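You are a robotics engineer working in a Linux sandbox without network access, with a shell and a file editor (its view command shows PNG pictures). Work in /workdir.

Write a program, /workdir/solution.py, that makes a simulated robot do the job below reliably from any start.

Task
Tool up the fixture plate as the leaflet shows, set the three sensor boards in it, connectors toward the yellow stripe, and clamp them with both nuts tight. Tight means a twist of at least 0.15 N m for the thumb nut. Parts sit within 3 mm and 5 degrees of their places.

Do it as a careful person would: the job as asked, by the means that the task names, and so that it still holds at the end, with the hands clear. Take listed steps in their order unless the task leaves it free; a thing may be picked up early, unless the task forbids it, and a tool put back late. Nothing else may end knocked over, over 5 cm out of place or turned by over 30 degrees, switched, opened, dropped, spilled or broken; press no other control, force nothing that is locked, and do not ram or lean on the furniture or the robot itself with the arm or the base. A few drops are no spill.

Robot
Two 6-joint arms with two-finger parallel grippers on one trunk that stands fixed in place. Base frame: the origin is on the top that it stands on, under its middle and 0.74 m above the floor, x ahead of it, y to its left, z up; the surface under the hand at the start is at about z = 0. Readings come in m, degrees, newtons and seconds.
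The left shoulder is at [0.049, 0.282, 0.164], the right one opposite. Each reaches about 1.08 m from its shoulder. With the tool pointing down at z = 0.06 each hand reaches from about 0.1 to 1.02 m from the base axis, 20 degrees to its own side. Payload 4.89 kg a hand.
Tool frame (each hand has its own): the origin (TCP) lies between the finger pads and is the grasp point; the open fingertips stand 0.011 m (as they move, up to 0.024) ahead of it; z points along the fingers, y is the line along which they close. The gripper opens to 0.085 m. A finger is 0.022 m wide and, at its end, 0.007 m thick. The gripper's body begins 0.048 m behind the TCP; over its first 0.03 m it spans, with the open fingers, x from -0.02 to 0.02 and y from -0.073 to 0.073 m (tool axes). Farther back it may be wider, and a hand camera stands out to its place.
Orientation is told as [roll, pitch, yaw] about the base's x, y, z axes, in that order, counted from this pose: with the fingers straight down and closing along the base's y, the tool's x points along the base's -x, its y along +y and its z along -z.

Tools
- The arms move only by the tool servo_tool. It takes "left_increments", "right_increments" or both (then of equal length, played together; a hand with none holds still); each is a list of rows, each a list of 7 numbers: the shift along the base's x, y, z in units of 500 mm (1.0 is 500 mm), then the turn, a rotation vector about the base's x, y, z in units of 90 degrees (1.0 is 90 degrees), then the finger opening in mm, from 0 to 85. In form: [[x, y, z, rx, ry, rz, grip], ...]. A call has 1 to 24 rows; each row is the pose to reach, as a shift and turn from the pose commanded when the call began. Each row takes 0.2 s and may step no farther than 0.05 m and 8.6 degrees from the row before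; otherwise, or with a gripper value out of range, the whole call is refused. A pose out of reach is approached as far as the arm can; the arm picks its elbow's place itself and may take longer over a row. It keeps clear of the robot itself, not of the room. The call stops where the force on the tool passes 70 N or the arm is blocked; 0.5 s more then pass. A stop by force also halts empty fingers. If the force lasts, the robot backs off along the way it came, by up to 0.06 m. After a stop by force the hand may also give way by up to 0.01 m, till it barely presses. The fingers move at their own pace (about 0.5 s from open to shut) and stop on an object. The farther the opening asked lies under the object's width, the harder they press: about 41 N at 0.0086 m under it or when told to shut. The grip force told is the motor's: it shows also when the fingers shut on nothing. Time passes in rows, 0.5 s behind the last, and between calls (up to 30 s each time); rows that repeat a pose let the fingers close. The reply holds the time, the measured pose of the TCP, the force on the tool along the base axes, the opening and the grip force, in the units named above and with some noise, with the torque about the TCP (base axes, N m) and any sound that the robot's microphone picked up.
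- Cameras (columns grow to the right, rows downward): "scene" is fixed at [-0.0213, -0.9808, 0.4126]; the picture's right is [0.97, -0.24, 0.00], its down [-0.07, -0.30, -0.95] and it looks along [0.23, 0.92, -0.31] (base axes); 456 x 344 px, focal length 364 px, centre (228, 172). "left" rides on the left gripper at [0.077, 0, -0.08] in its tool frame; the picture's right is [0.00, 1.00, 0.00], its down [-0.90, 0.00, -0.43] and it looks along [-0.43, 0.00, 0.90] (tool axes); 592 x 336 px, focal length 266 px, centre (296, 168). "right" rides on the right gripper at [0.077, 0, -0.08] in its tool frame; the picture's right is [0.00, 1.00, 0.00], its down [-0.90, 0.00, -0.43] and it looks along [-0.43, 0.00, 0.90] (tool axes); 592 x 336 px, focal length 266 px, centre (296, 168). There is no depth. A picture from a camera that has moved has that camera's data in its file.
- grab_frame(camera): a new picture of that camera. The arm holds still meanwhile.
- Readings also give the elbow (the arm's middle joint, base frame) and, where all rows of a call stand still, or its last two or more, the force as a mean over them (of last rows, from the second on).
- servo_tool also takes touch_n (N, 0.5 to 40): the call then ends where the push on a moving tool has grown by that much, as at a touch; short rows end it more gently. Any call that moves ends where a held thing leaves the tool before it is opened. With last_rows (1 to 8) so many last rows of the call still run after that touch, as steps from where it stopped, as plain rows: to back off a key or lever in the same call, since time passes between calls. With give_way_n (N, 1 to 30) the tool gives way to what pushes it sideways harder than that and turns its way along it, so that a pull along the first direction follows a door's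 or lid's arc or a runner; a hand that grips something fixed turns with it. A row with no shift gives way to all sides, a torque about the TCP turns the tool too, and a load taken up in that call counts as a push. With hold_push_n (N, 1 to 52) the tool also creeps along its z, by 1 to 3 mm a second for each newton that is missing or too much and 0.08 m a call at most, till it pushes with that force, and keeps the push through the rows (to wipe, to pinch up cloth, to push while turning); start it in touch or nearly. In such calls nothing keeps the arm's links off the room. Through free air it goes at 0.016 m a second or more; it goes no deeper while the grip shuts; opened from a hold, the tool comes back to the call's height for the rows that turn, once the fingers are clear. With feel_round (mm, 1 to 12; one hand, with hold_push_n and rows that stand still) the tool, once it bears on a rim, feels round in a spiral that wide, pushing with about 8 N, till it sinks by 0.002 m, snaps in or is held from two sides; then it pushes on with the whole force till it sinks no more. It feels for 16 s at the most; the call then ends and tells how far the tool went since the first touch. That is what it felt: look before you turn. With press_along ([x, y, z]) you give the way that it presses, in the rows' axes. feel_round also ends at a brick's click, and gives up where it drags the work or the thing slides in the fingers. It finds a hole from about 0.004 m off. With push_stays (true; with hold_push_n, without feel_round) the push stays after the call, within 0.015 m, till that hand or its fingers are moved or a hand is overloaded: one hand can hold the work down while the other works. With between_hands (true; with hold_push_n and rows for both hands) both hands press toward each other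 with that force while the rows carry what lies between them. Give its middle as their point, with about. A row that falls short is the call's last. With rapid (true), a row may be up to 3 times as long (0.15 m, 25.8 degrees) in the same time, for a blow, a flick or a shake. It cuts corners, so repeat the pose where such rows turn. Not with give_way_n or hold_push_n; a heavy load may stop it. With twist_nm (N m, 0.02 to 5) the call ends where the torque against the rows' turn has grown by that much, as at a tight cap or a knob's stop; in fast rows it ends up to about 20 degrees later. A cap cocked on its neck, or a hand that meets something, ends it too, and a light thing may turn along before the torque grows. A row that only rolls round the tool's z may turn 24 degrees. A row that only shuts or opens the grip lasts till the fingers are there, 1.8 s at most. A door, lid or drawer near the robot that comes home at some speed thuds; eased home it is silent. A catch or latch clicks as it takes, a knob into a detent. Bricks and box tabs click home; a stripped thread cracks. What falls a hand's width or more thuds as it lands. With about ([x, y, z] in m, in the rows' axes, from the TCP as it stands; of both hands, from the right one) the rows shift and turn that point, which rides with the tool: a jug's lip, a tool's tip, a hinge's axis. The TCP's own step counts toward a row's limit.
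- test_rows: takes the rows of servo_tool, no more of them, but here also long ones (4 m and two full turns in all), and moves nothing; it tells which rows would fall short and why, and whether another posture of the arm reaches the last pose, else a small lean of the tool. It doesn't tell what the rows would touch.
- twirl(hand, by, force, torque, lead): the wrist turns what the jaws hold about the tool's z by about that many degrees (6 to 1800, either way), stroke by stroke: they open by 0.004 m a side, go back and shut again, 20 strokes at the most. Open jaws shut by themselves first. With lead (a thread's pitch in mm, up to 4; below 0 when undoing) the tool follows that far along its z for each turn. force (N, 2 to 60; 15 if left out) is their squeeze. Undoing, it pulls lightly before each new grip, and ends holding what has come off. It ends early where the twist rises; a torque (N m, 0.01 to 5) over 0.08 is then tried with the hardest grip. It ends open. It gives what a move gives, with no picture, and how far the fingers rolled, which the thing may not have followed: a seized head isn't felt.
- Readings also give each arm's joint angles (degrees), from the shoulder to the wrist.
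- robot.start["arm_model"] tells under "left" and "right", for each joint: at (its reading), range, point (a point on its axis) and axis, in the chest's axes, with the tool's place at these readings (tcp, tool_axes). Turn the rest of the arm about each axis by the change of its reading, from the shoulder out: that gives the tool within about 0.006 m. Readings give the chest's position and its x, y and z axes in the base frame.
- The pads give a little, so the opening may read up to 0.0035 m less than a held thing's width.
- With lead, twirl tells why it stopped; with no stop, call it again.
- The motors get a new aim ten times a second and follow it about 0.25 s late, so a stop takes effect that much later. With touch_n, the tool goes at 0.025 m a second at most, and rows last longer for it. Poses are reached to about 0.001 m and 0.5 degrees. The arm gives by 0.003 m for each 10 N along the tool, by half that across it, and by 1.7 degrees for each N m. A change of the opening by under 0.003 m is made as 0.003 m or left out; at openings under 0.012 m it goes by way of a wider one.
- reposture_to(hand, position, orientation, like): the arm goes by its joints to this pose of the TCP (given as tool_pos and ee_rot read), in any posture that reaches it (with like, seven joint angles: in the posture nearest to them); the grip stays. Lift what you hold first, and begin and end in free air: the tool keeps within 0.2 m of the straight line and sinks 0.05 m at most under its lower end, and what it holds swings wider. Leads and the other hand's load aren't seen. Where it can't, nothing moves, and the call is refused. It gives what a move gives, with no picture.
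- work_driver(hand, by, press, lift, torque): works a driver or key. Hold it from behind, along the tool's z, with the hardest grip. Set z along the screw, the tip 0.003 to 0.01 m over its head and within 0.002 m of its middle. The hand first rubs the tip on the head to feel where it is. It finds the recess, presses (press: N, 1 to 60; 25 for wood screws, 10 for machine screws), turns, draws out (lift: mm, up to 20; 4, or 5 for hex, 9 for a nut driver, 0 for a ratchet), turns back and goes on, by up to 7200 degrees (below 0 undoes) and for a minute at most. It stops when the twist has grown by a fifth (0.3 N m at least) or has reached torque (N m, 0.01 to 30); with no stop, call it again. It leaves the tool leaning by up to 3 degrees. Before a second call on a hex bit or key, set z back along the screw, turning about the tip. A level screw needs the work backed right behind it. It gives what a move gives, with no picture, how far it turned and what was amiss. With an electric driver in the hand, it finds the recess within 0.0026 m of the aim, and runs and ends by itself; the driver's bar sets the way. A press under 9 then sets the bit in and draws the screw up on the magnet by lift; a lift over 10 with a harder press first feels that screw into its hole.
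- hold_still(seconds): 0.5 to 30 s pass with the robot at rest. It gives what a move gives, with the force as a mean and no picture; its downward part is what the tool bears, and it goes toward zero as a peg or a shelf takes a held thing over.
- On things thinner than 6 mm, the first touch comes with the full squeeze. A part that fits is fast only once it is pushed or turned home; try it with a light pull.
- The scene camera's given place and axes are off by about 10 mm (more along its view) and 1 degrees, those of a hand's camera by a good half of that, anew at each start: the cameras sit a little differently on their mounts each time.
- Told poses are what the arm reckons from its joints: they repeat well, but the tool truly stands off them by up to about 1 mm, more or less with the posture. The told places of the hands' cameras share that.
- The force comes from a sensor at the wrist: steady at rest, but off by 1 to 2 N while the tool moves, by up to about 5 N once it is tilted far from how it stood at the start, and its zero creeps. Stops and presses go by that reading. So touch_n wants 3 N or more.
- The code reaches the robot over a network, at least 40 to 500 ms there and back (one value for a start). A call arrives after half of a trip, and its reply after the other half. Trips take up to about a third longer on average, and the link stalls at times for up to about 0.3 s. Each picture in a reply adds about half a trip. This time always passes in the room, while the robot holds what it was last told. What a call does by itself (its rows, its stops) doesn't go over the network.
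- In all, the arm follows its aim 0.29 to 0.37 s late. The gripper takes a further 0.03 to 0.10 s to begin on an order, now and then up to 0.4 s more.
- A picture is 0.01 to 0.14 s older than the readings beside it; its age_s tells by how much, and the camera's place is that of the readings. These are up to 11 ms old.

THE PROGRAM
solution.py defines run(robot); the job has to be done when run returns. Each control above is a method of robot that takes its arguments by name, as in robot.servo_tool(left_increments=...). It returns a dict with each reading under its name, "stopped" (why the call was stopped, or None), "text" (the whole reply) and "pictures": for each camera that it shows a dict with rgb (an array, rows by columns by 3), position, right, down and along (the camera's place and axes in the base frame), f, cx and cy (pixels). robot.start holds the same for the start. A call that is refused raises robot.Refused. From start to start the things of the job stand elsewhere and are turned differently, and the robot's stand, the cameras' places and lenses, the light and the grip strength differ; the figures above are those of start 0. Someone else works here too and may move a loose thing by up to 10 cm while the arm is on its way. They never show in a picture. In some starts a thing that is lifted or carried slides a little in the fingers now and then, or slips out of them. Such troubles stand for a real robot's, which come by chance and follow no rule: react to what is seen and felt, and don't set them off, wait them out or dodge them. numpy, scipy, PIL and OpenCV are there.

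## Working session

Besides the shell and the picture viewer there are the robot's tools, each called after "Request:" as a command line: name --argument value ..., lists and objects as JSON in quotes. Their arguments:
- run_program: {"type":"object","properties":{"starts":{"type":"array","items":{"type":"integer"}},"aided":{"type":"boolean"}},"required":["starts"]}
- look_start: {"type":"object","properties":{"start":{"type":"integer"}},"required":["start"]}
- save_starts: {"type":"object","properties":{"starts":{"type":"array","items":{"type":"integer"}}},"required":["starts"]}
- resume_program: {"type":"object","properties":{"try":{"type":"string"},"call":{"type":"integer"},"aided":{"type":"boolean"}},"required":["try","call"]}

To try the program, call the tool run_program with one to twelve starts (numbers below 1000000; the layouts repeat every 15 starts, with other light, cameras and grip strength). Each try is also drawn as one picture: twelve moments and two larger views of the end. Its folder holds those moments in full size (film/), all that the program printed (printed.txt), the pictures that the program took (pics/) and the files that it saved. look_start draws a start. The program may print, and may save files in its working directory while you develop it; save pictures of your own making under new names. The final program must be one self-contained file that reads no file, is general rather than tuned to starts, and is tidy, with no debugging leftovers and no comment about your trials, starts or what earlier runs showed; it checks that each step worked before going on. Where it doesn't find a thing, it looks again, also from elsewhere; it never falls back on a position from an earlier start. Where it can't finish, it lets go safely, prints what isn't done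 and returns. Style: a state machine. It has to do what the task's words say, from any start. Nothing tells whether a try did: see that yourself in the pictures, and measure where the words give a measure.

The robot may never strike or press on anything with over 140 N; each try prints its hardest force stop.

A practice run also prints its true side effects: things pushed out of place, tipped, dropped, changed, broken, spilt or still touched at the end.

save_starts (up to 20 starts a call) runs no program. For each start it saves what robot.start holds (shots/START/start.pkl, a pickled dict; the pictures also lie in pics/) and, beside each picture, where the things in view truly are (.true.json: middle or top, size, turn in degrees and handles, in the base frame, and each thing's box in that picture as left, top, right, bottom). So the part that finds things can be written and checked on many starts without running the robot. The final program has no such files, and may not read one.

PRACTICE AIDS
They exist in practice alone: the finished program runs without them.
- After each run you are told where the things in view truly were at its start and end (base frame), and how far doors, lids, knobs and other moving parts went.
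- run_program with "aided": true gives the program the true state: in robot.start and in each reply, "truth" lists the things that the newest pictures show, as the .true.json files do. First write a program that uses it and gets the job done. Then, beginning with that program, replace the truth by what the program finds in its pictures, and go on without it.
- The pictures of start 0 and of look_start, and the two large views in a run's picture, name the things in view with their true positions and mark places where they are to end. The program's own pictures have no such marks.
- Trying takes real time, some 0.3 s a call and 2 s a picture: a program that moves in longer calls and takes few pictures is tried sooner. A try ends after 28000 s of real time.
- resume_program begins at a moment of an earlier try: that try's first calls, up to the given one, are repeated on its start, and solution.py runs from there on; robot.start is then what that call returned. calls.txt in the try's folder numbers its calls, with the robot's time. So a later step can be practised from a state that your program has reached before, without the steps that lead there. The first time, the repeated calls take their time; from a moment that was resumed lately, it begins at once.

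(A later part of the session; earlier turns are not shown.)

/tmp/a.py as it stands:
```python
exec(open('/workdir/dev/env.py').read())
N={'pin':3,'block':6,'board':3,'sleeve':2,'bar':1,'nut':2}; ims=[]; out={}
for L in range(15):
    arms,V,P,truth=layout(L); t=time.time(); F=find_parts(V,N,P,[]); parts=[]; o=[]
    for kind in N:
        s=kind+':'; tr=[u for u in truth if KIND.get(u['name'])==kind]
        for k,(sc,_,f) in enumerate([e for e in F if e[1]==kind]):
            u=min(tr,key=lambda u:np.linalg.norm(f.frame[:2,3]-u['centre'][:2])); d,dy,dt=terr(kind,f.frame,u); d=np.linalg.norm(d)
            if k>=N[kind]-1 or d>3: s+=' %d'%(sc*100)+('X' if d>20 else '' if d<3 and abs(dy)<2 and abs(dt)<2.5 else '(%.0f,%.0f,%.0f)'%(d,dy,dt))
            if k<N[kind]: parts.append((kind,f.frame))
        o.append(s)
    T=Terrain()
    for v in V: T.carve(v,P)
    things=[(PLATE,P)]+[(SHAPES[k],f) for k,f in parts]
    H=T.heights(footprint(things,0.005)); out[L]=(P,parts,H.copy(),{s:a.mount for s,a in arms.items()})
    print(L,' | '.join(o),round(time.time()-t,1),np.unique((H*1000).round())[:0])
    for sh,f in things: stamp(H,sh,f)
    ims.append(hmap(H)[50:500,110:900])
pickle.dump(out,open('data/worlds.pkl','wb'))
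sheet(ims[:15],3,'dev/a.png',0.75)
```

```bash
cd /workdir && ls -la . src dev && wc -l src/* && cp /tmp/p.py dev/p.py; cp /tmp/a.py dev/a.py
```

```text
.:
total 96
drwxr-xr-x 10 agent agent  4096 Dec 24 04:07 .
drwxr-xr-x 22 root  root   4096 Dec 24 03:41 ..
drwxr-xr-x  2 agent agent  4096 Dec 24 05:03 __pycache__
drwxr-xr-x  2 agent agent  4096 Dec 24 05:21 data
drwxr-xr-x  2 agent agent  4096 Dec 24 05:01 dev
drwxr-xr-x  2 agent agent  4096 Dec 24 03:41 pics
drwxr-xr-x 48 agent agent  4096 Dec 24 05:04 runs
drwxr-xr-x 17 agent agent  4096 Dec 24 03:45 shots
-rw-r--r--  1 agent agent 50382 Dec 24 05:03 solution.py
drwxr-xr-x  2 agent agent  4096 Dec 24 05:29 src
drwxr-xr-x  3 agent agent  4096 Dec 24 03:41 start0

dev:
total 10704
drwxr-xr-x  2 agent agent    4096 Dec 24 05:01 .
drwxr-xr-x 10 agent agent    4096 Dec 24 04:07 ..
-rw-r--r--  1 agent agent  229156 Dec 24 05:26 a.png
-rw-r--r--  1 agent agent  299301 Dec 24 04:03 b.png
-rw-r--r--  1 agent agent    1662 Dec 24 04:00 ba0.py
-rw-r--r--  1 agent agent    3460 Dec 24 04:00 ba1.py
-rwxr-xr-x  1 agent agent     356 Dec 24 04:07 build.sh
-rw-r--r--  1 agent agent    4202 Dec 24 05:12 env.py
-rw-r--r--  1 agent agent    1747 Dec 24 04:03 geo.py
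-rw-r--r--  1 agent agent    1795 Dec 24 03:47 lib0.py
-rw-r--r--  1 agent agent 4056113 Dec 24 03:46 m0.png
-rw-r--r--  1 agent agent 2471429 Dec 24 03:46 m1.png
-rw-r--r--  1 agent agent 3761011 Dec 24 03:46 m2.png
-rw-r--r--  1 agent agent    1388 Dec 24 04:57 mock.py
-rw-r--r--  1 agent agent    1170 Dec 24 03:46 mont.py
-rw-r--r--  1 agent agent     841 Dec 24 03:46 mont2.py
-rw-r--r--  1 agent agent    1090 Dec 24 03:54 ortho.py
-rw-r--r--  1 agent agent     599 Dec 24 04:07 rec.py
-rw-r--r--  1 agent agent     978 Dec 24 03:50 show.py
-rw-r--r--  1 agent agent    1094 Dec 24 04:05 t1.py
-rw-r--r--  1 agent agent    1344 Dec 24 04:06 t2.py
-rw-r--r--  1 agent agent     520 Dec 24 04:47 t3.py
-rw-r--r--  1 agent agent    1731 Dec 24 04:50 t4.py
-rw-r--r--  1 agent agent     683 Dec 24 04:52 t5.py
-rw-r--r--  1 agent agent     809 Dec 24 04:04 tk.py
-rw-r--r--  1 agent agent    1883 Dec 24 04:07 x1.py
-rw-r--r--  1 agent agent    3520 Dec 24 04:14 x2.py
-rw-r--r--  1 agent agent    4290 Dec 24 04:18 x3.py
-rw-r--r--  1 agent agent    5422 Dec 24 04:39 x4.py
-rw-r--r--  1 agent agent    5842 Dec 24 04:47 x5.py
-rw-r--r--  1 agent agent    2676 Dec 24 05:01 x6.py
-rw-r--r--  1 agent agent    4574 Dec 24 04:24 xc.py

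src:
total 100
drwxr-xr-x  2 agent agent  4096 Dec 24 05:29 .
drwxr-xr-x 10 agent agent  4096 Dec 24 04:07 ..
-rw-r--r--  1 agent agent  3047 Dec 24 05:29 a_head.py
-rw-r--r--  1 agent agent  5449 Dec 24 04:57 b_kin.py
-rw-r--r--  1 agent agent 11905 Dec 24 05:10 c_shapes.py
-rw-r--r--  1 agent agent 14813 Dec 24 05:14 d_view.py
-rw-r--r--  1 agent agent  5089 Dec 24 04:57 e_arm.py
-rw-r--r--  1 agent agent  4654 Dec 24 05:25 f_terrain.py
-rw-r--r--  1 agent agent  4980 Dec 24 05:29 g_route.py
-rw-r--r--  1 agent agent  7309 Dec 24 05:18 h_find.py
-rw-r--r--  1 agent agent  7104 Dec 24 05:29 i_world.py
-rw-r--r--  1 agent agent  9978 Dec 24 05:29 j_plan.py
  105 src/a_head.py
   96 src/b_kin.py
  263 src/c_shapes.py
  268 src/d_view.py
  102 src/e_arm.py
  102 src/f_terrain.py
  101 src/g_route.py
  135 src/h_find.py
  149 src/i_world.py
  180 src/j_plan.py
 1501 total
```

```bash
cd /workdir && cat src/a_head.py src/b_kin.py src/c_shapes.py
```

```text
"""Tools up the fixture plate as the leaflet shows and clamps three sensor boards in it.

Lengths are in metres and angles in degrees unless a name says otherwise. A pose is a
4 x 4 matrix. Parts have their origin in the middle of their underside.
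"""
import collections
import functools
import heapq
import itertools
import math

import cv2
import numpy as np
from scipy.spatial.transform import Rotation

MM = 0.001
UP = np.array([0.0, 0.0, 1.0])


# --------------------------------------------------------------------------------------
# Poses
# --------------------------------------------------------------------------------------

def pose(position=(0.0, 0.0, 0.0), rotation=None):
    result = np.eye(4)
    result[:3, 3] = position
    if rotation is not None:
        result[:3, :3] = rotation
    return result


def turn(axis, degrees):
    """A turn about 'x', 'y' or 'z' as a pose."""
    i, j = {"x": (1, 2), "y": (2, 0), "z": (0, 1)}[axis]
    c, s = math.cos(math.radians(degrees)), math.sin(math.radians(degrees))
    result = np.eye(4)
    result[i, i], result[i, j], result[j, i], result[j, j] = c, -s, s, c
    return result


def flat(x, y, z=0.0, yaw=0.0):
    return pose((x, y, z)) @ turn("z", yaw)


def raised(frame, height):
    return pose((0.0, 0.0, height)) @ frame


def inverse(frame):
    return pose(-frame[:3, :3].T @ frame[:3, 3], frame[:3, :3].T)


def apply(frame, points):
    return np.asarray(points) @ frame[:3, :3].T + frame[:3, 3]


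def nudged(frame, step):
    """The pose shifted by step[:3] and turned about its origin by step[3:] (radians)."""
    return pose(frame[:3, 3] + step[:3], cv2.Rodrigues(np.asarray(step[3:], float))[0] @ frame[:3, :3])


def difference(frame, start):
    """The step that nudges start onto frame."""
    spin = Rotation.from_matrix(frame[:3, :3] @ start[:3, :3].T).as_rotvec()
    return np.concatenate([frame[:3, 3] - start[:3, 3], spin])


def distance(a, b):
    return float(np.linalg.norm(a[:3, 3] - b[:3, 3]))


def angle_between(a, b):
    return math.degrees(np.linalg.norm(difference(a, b)[3:]))


def yaw_of(frame):
    return math.degrees(math.atan2(frame[1, 0] - frame[0, 1], frame[0, 0] + frame[1, 1]))


def tilt_of(frame):
    return math.degrees(math.acos(np.clip(frame[2, 2], -1.0, 1.0)))


def wrap(degrees, period=360.0):
    return (degrees + period / 2) % period - period / 2


def unit(vectors):
    vectors = np.asarray(vectors, float)
    return vectors / np.maximum(np.linalg.norm(vectors, axis=-1, keepdims=True), 1e-12)


def spread(shift, lean, spin=None):
    """Standard deviations of a pose: shift (one or three values), lean and spin (degrees)."""
    angles = np.radians([lean, lean, lean if spin is None else spin])
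    return np.concatenate([np.broadcast_to(shift, 3), angles])


DOWN = turn("y", 180.0)


def hand_pose(position, yaw=0.0, pitch=0.0, roll=0.0):
    """The tool pointing down; a positive pitch swings its camera up and over it."""
    return pose(position) @ turn("z", yaw) @ turn("y", pitch) @ turn("x", roll) @ DOWN


# --------------------------------------------------------------------------------------
# The arms: joints and bulk
# --------------------------------------------------------------------------------------

class Kinematics:
    """One arm with its elbow up. The left arm is worked out as the mirror of a right one."""

    def __init__(self, start, side):
        model = start["arm_model"][side]
        self.mirror = np.diag([1.0, -1.0 if side == "left" else 1.0, 1.0, 1.0])
        chest = np.array(start["chest position"])
        points = (np.array(model["point"]) + chest) @ self.mirror[:3, :3]
        axes = np.array(model["axis"]) @ self.mirror[:3, :3]
        tcp = (np.array(model["tcp"]) + chest) @ self.mirror[:3, :3]
        across = axes[1]
        self.base = points[0]
        self.upper = np.linalg.norm(np.cross(points[3] - points[1], across))
        self.fore = np.linalg.norm(np.cross(points[4] - points[3], across))
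        self.offset = abs((points[5] - points[0]) @ across)
        self.wrist = abs((points[6] - points[5]) @ axes[5])
        self.hand = abs((tcp - points[5]) @ axes[6])
        self.limits = np.delete(np.array(model["range"]), 2, axis=0)

    def joints(self, tool):
        """The six joint angles for a pose of the tool, or None where it is out of reach."""
        tool = self.mirror @ tool @ self.mirror
        x, z = tool[:3, 0], tool[:3, 2]
        centre = tool[:3, 3] - self.hand * z - self.base
        radius = math.hypot(centre[0], centre[1])
        if radius < self.offset + 0.012:
            return None
        swing = math.atan2(centre[1], centre[0]) - math.asin(self.offset / radius)
        ahead = np.array([math.cos(swing), math.sin(swing), 0.0])
        across = np.array([-ahead[1], ahead[0], 0.0])
        if abs(z @ across) > 0.95:
            return None
        link = unit(np.cross(z, across))
        out, up = (centre - self.wrist * link) @ ahead, (centre - self.wrist * link)[2]
        bend = (out ** 2 + up ** 2 - self.upper ** 2 - self.fore ** 2) / (2 * self.upper * self.fore)
        if abs(bend) > 0.985:
            return None
        elbow = math.acos(bend)
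        lift = math.atan2(out, up) - math.atan2(self.fore * math.sin(elbow), self.upper + self.fore * bend)
        nod = lift + elbow - math.atan2(-link[2], link @ ahead)
        roll = math.atan2(-x @ np.cross(z, link), -x @ link)
        angles = np.degrees([swing, lift, elbow, nod, math.pi / 2 - math.asin(z @ across), roll])
        inside = (angles > self.limits[:, 0] + 2.0) & (angles < self.limits[:, 1] - 2.0)
        return angles if inside.all() else None

    def frames(self, angles):
        """For rows of joint angles: the arm's own directions, its joints' places, the tool poses."""
        q = np.radians(np.atleast_2d(angles))
        sin, cos = (lambda a: np.sin(a)[:, None]), (lambda a: np.cos(a)[:, None])
        ahead = np.stack([np.cos(q[:, 0]), np.sin(q[:, 0]), 0 * q[:, 0]], axis=1)
        across = np.cross(UP, ahead)
        elbow = self.base + self.upper * (ahead * sin(q[:, 1]) + UP * cos(q[:, 1]))
        wrist = elbow + self.fore * (ahead * sin(q[:, 1] + q[:, 2]) + UP * cos(q[:, 1] + q[:, 2]))
        nod = q[:, 1] + q[:, 2] - q[:, 3]
        link = ahead * cos(nod) - UP * sin(nod)
        z = -np.cross(link, across) * sin(q[:, 4]) + across * cos(q[:, 4])
        x = -link * cos(q[:, 5]) - np.cross(z, link) * sin(q[:, 5])
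        centre = wrist + self.offset * across + self.wrist * link
        tools = np.tile(np.eye(4), (len(q), 1, 1))
        tools[:, :3] = np.stack([x, np.cross(z, x), z, centre + self.hand * z], axis=2)
        return across, link, elbow, wrist, centre, self.mirror @ tools @ self.mirror

    def tools(self, angles):
        return self.frames(angles)[-1]

    def balls(self, angles):
        """Balls that fill the links: centres (rows, balls, 3), radii, and each ball's link.

        Links: 0 foot, 1 shoulder, 2 upper arm, 3 forearm, 4 wrist, 5 flange, 6 gripper, 7 camera.
        """
        across, link, elbow, wrist, centre, tools = self.frames(angles)
        base = np.broadcast_to(self.base, across.shape)
        x, y, z, tcp = np.moveaxis(self.mirror[:3, :3] @ tools[:, :3], 2, 0)
        side = self.offset * across
        rods = [(0, base - 0.10 * UP, base + 0.02 * UP, 0.060, 5),
                (1, base + 0.038 * across, base + 0.158 * across, 0.060, 5),
                (2, base + 0.138 * across, elbow + 0.138 * across, 0.050, 14),
                (3, elbow + 0.027 * across, elbow + 0.147 * across, 0.056, 4),
                (3, elbow + 0.007 * across, wrist + 0.007 * across, 0.040, 14),
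                (4, wrist - 0.013 * across, wrist + side, 0.041, 6),
                (4, wrist + side - 0.01 * link, centre, 0.041, 5),
                (5, centre - 0.02 * z, centre + 0.10 * z, 0.041, 6),
                (6, tcp - 0.12 * z, tcp - 0.08 * z, 0.045, 2),
                (6, tcp - 0.06 * z - 0.045 * y, tcp - 0.06 * z + 0.045 * y, 0.028, 2),
                (6, tcp - 0.01 * z - 0.045 * y, tcp - 0.01 * z + 0.045 * y, 0.018, 2),
                (7, tcp - 0.095 * z + 0.07 * x, tcp, 0.030, 1)]
        centres = [a + (b - a) * t for _, a, b, _, n in rods for t in np.linspace(0, 1, n)]
        radii = np.array([rod[3] for rod in rods for _ in range(rod[4])])
        links = np.array([rod[0] for rod in rods for _ in range(rod[4])])
        return np.stack(centres, axis=1) @ self.mirror[:3, :3], radii, links


# --------------------------------------------------------------------------------------
# Shapes of the plate, the parts and the hand
# --------------------------------------------------------------------------------------

PLATE_TOP = 0.042
PLATE_HALF = (0.089, 0.151)
SLOTS = (-0.082, 0.0, 0.082)
STUDS = (-0.137, 0.137)
STUD_HEIGHT = 0.041
DOWEL_HEIGHT = 0.010
DOWEL_ROW = 0.0515
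LEDGE = 0.014
PEG = 0.010
BOARD_THICKNESS = 0.0016

# Colour mixes that rise on crossing an edge outward.
BRIGHTER = (0.30, 0.59, 0.11)
DARKER = (-0.30, -0.59, -0.11)
OFF_RED = (-0.8, 0.4, 0.4)
OFF_YELLOW = (-0.4, -0.4, 0.8)
OFF_GREY = (-1.0, 0.0, 1.0)
ANY = (0.0, 0.0, 0.0)


class Shape:
    """Solid boxes and upright cylinders, and the edges on them that a camera can measure.

    An edge point has a tangent, an outward direction, a colour cue and a role: a STEP is
    measured wherever it shows, a RIDGE is a thin bright line, an OUTLINE is measured only
    where the shape does not lie behind it.
    """

    STEP, RIDGE, OUTLINE = 0, 1, 2

    def __init__(self):
        self.boxes, self.cylinders, self.sides = [], [], []
        self.edges = np.zeros((0, 14))

    @staticmethod
    def corners(low, high, count=2):
        """A box's corners, with count points along each of its level edges."""
        return np.array(list(itertools.product(*map(np.linspace, low, high, (count, count, 2)))))

    def _add(self, points, tangents, outward, cue, role, weight):
        columns = [np.broadcast_to(c, (len(points), 3)) for c in (points, tangents, outward, cue)]
        extra = np.broadcast_to([role, weight], (len(points), 2))
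        self.edges = np.vstack([self.edges, np.hstack(columns + [extra])])

    def line(self, a, b, outward, cue, role=STEP, pitch=0.003, weight=1.0):
        a, b = np.array(a, float), np.array(b, float)
        length = np.linalg.norm(b - a)
        count = max(1, round(length / pitch) - 1)
        points = a + (b - a) * ((np.arange(count) + 1) / (count + 1))[:, None]
        self._add(points, (b - a) / length, unit(outward), cue, role, weight)

    def rectangle(self, x0, x1, y0, y1, z, cue, role=STEP, pitch=0.003, weight=1.0):
        corners = [(x0, y0, z), (x1, y0, z), (x1, y1, z), (x0, y1, z)]
        for k, outward in enumerate([(0, -1, 0), (1, 0, 0), (0, 1, 0), (-1, 0, 0)]):
            self.line(corners[k], corners[(k + 1) % 4], outward, cue, role, pitch, weight)

    def circle(self, centre, radius, cue, role=STEP, count=12, weight=1.0, lean=0.0):
        angles = (np.arange(count) + 0.5) * 2 * math.pi / count
        radial = np.stack([np.cos(angles), np.sin(angles), 0 * angles], axis=1)
        self._add(np.array(centre) + radius * radial, np.cross(UP, radial), unit(radial + lean * UP), cue, role, weight)

    def box(self, x0, x1, y0, y1, z0, z1, cue=None, pitch=0.003):
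        low, high = np.array([x0, y0, z0]), np.array([x1, y1, z1])
        self.boxes.append((low, high))
        if cue is None:
            return
        for along in range(3):
            others = [axis for axis in range(3) if axis != along]
            for ends in itertools.product((0, 1), repeat=2):
                a, b, outward = low.copy(), high.copy(), np.zeros(3)
                for axis, end in zip(others, ends):
                    a[axis] = b[axis] = (low, high)[end][axis]
                    outward[axis] = 2 * end - 1
                self.line(a, b, outward, cue, self.OUTLINE, pitch)

    def cylinder(self, x, y, radius, z0, z1, cue=None):
        self.cylinders.append((np.array([x, y]), radius, z0, z1))
        if cue is not None:
            self.circle((x, y, z0), radius, cue, self.OUTLINE, 24, lean=-1.0)
            self.circle((x, y, z1), radius, cue, self.OUTLINE, 24, lean=1.0)
            self.sides.append((np.array([x, y]), radius, z0, z1, cue))

    def hides(self, eye, points):
        """Which points the shape hides from the eye; all in the shape's own axes."""
        rays = points - eye
        rays = np.where(np.abs(rays) < 1e-9, 1e-9, rays)
        hidden = np.zeros(len(points), bool)
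        for low, high in self.boxes:
            a, b = (low - eye) / rays, (high - eye) / rays
            enter, leave = np.minimum(a, b).max(axis=1), np.maximum(a, b).min(axis=1)
            hidden |= (enter < leave) & (enter < 1.0) & (leave > 0.0)
        for centre, radius, z0, z1 in self.cylinders:
            start, square = eye[:2] - centre, (rays[:, :2] ** 2).sum(axis=1)
            middle = -(rays[:, :2] @ start) / square
            rest = middle ** 2 - (start @ start - radius ** 2) / square
            half = np.sqrt(np.maximum(rest, 0.0))
            a, b = (z0 - eye[2]) / rays[:, 2], (z1 - eye[2]) / rays[:, 2]
            enter, leave = np.maximum(middle - half, np.minimum(a, b)), np.minimum(middle + half, np.maximum(a, b))
            hidden |= (rest > 0) & (enter < leave) & (enter < 1.0) & (leave > 0.0)
        return hidden

    def edges_from(self, eye):
        """The edge points in sight from the eye, and their outward directions across the sight line."""
        extra = Shape()
        for centre, radius, z0, z1, cue in self.sides:
            toward = eye[:2] - centre
            if np.linalg.norm(toward) > 2.5 * radius:
                for sign in (-1, 1):
                    angle = math.atan2(toward[1], toward[0]) + sign * math.acos(radius / np.linalg.norm(toward))
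                    radial = np.array([math.cos(angle), math.sin(angle), 0.0])
                    foot = np.append(centre, 0.0) + radius * radial
                    extra.line(foot + z0 * UP, foot + z1 * UP, radial, cue, self.OUTLINE, 0.002)
        edges = np.vstack([self.edges, extra.edges])
        points, sight = edges[:, :3], unit(edges[:, :3] - eye)
        outward = np.cross(edges[:, 3:6], sight)
        steep = np.linalg.norm(outward, axis=1) > 0.3
        outward = unit(outward) * np.sign((outward * edges[:, 6:9]).sum(axis=1))[:, None]
        outline = edges[:, 12] == self.OUTLINE
        probe = np.where(outline[:, None], points + 0.5 * MM * outward + 0.2 * sight, points - 0.5 * MM * sight)
        keep = steep & ~self.hides(eye, probe)
        return edges[keep], outward[keep]

    def contains(self, points, margin=0.0):
        inside = np.zeros(len(points), bool)
        for low, high in self.boxes:
            inside |= ((points > low - margin) & (points < high + margin)).all(axis=1)
        for centre, radius, z0, z1 in self.cylinders:
            inside |= ((np.linalg.norm(points[:, :2] - centre, axis=1) < radius + margin)
                       & (points[:, 2] > z0 - margin) & (points[:, 2] < z1 + margin))
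        return inside

    @functools.lru_cache(maxsize=64)
    def skin(self, pitch):
        """Points spread over the shape's surface, its corners included."""
        def steps(a, b):
            return np.linspace(a, b, max(2, math.ceil((b - a) / pitch) + 1))

        groups = []
        for low, high in self.boxes:
            grid = np.stack(np.meshgrid(*map(steps, low, high)), axis=-1).reshape(-1, 3)
            groups.append(grid[((grid == low) | (grid == high)).any(axis=1)])
        for centre, radius, z0, z1 in self.cylinders:
            for r, z in [(r, z) for r in steps(0.0, radius)[:-1] for z in (z0, z1)] + [(radius, z) for z in steps(z0, z1)]:
                angles = np.linspace(0, 2 * math.pi, max(1, math.ceil(2 * math.pi * r / min(pitch, radius / 2))), False)
                groups.append(np.column_stack([centre[0] + r * np.cos(angles), centre[1] + r * np.sin(angles), z + 0 * angles]))
        points = np.vstack(groups)
        return points[~self.contains(points, -1e-4)]


def plate_shape():
    """The plate, with its origin in the middle of its top and x toward the yellow stripe."""
    shape, (hx, hy) = Shape(), PLATE_HALF
    shape.box(-hx, hx, -hy, hy, -PLATE_TOP, 0.0)
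    shape.rectangle(-hx, hx, -hy, hy, 0.0, DARKER, pitch=0.006)
    shape.line((0.0696, -0.108, 0), (0.0696, 0.108, 0), (-1, 0, 0), OFF_YELLOW, pitch=0.006)
    for sign in (-1, 1):
        shape.line((0.0696, sign * 0.108, 0), (0.087, sign * 0.108, 0), (0, sign, 0), OFF_YELLOW)
    for y in SLOTS:
        shape.circle((0, y, 0), 0.0039, BRIGHTER)
        for x, dy in itertools.product((-DOWEL_ROW, DOWEL_ROW), (-0.018, 0.018)):
            shape.cylinder(x, y + dy, 0.003, 0.0, DOWEL_HEIGHT)
    for y in STUDS:
        shape.cylinder(0.0, y, 0.003, 0.0, STUD_HEIGHT)
    return shape


def pin_shape():
    shape = Shape()
    shape.cylinder(0, 0, 0.0036, 0.0, PEG)
    shape.cylinder(0, 0, 0.007, PEG, PEG + LEDGE, OFF_GREY)
    return shape


def block_shape():
    """The stop block, with its ledge toward +x."""
    shape = Shape()
    shape.box(-0.013, 0.013, -0.030, 0.030, 0.0, LEDGE, OFF_RED)
    shape.box(-0.013, 0.0045, -0.030, 0.030, 0.0, 0.021, OFF_RED)
    for y0, y1 in ((-0.030, -0.0275), (0.0275, 0.030)):
        shape.box(-0.013, 0.013, y0, y1, 0.0, 0.021, OFF_RED)
    shape.edges = shape.edges[np.unique(shape.edges[:, :3].round(5), axis=0, return_index=True)[1]]
    for y in (-0.018, 0.018):
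        shape.circle((-0.004, y, 0.021), 0.0032, BRIGHTER, weight=2.0)
    return shape


def sleeve_shape():
    shape = Shape()
    shape.cylinder(0, 0, 0.009, 0.0, 0.019, OFF_YELLOW)
    shape.circle((0, 0, 0.019), 0.0035, BRIGHTER)
    return shape


def nut_shape():
    shape = Shape()
    shape.cylinder(0, 0, 0.008, 0.0, 0.008)
    shape.cylinder(0, 0, 0.0126, 0.008, 0.020, ANY)
    shape.circle((0, 0, 0.020), 0.003, BRIGHTER, weight=2.0)
    return shape


def bar_shape():
    """The hold-down bar, along y, on its rubber pad."""
    shape = Shape()
    shape.box(-0.011, 0.011, -0.151, 0.151, 0.003, 0.015, BRIGHTER, pitch=0.005)
    shape.box(-0.008, 0.008, -0.115, 0.115, 0.0, 0.003)
    for y in STUDS:
        shape.circle((0, y, 0.015), 0.0035, BRIGHTER)
    return shape


def board_shape():
    """The sensor board, with its connector toward +x."""
    shape, top = Shape(), BOARD_THICKNESS
    shape.box(-0.040, 0.040, -0.025, 0.025, 0.0, top)
    shape.box(0.0195, 0.0305, -0.016, 0.016, top, 0.0126)
    shape.cylinder(-0.022, -0.011, 0.004, top, 0.0096)
    shape.rectangle(-0.0395, 0.0395, -0.0245, 0.0245, top, BRIGHTER, Shape.RIDGE)
    shape.rectangle(0.0215, 0.0285, -0.014, 0.014, 0.0126, BRIGHTER)
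    shape.rectangle(0.0195, 0.0305, -0.016, 0.016, 0.0126, DARKER)
    shape.circle((-0.022, -0.011, 0.0096), 0.004, DARKER)
    return shape


def fingertip(gap):
    """How far the fingertips stand ahead of the TCP at an opening."""
    return math.sqrt(0.05715 ** 2 - (gap / 2 - 0.005) ** 2) - 0.0325


def finger_shape(millimetres):
    """Both fingers and their links at an opening, in the tool's axes."""
    shape, half, tip = Shape(), millimetres * MM / 2, fingertip(millimetres * MM)
    for width, y0, y1, z0, z1 in ((0.011, 0.0, 0.0075, tip - 0.038, tip),
                                  (0.008, 0.005, 0.014, tip - 0.038, tip - 0.018),
                                  (0.0135, 0.004, 0.022, tip - 0.045, tip - 0.032),
                                  (0.0135, 0.004, 0.031, -0.050, tip - 0.040),
                                  (0.0195, 0.001, 0.014, -0.050, tip - 0.038)):
        shape.box(-width, width, half + y0, half + y1, z0, z1)
        shape.box(-width, width, -half - y1, -half - y0, z0, z1)
    reach = 0.058 + 0.015 * millimetres / 85
    shape.box(-0.020, 0.020, -reach, reach, -0.085, -0.048)
    return shape


def palm_shape():
    """The gripper's housing and the camera on its bracket, in the tool's axes."""
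    shape = Shape()
    shape.cylinder(0, 0, 0.042, -0.150, -0.078)
    shape.box(0.030, 0.095, -0.024, 0.024, -0.125, -0.072)
    return shape


PALM = palm_shape()
PLATE = plate_shape()
SHAPES = {"pin": pin_shape(), "block": block_shape(), "board": board_shape(),
          "sleeve": sleeve_shape(), "bar": bar_shape(), "nut": nut_shape()}
```

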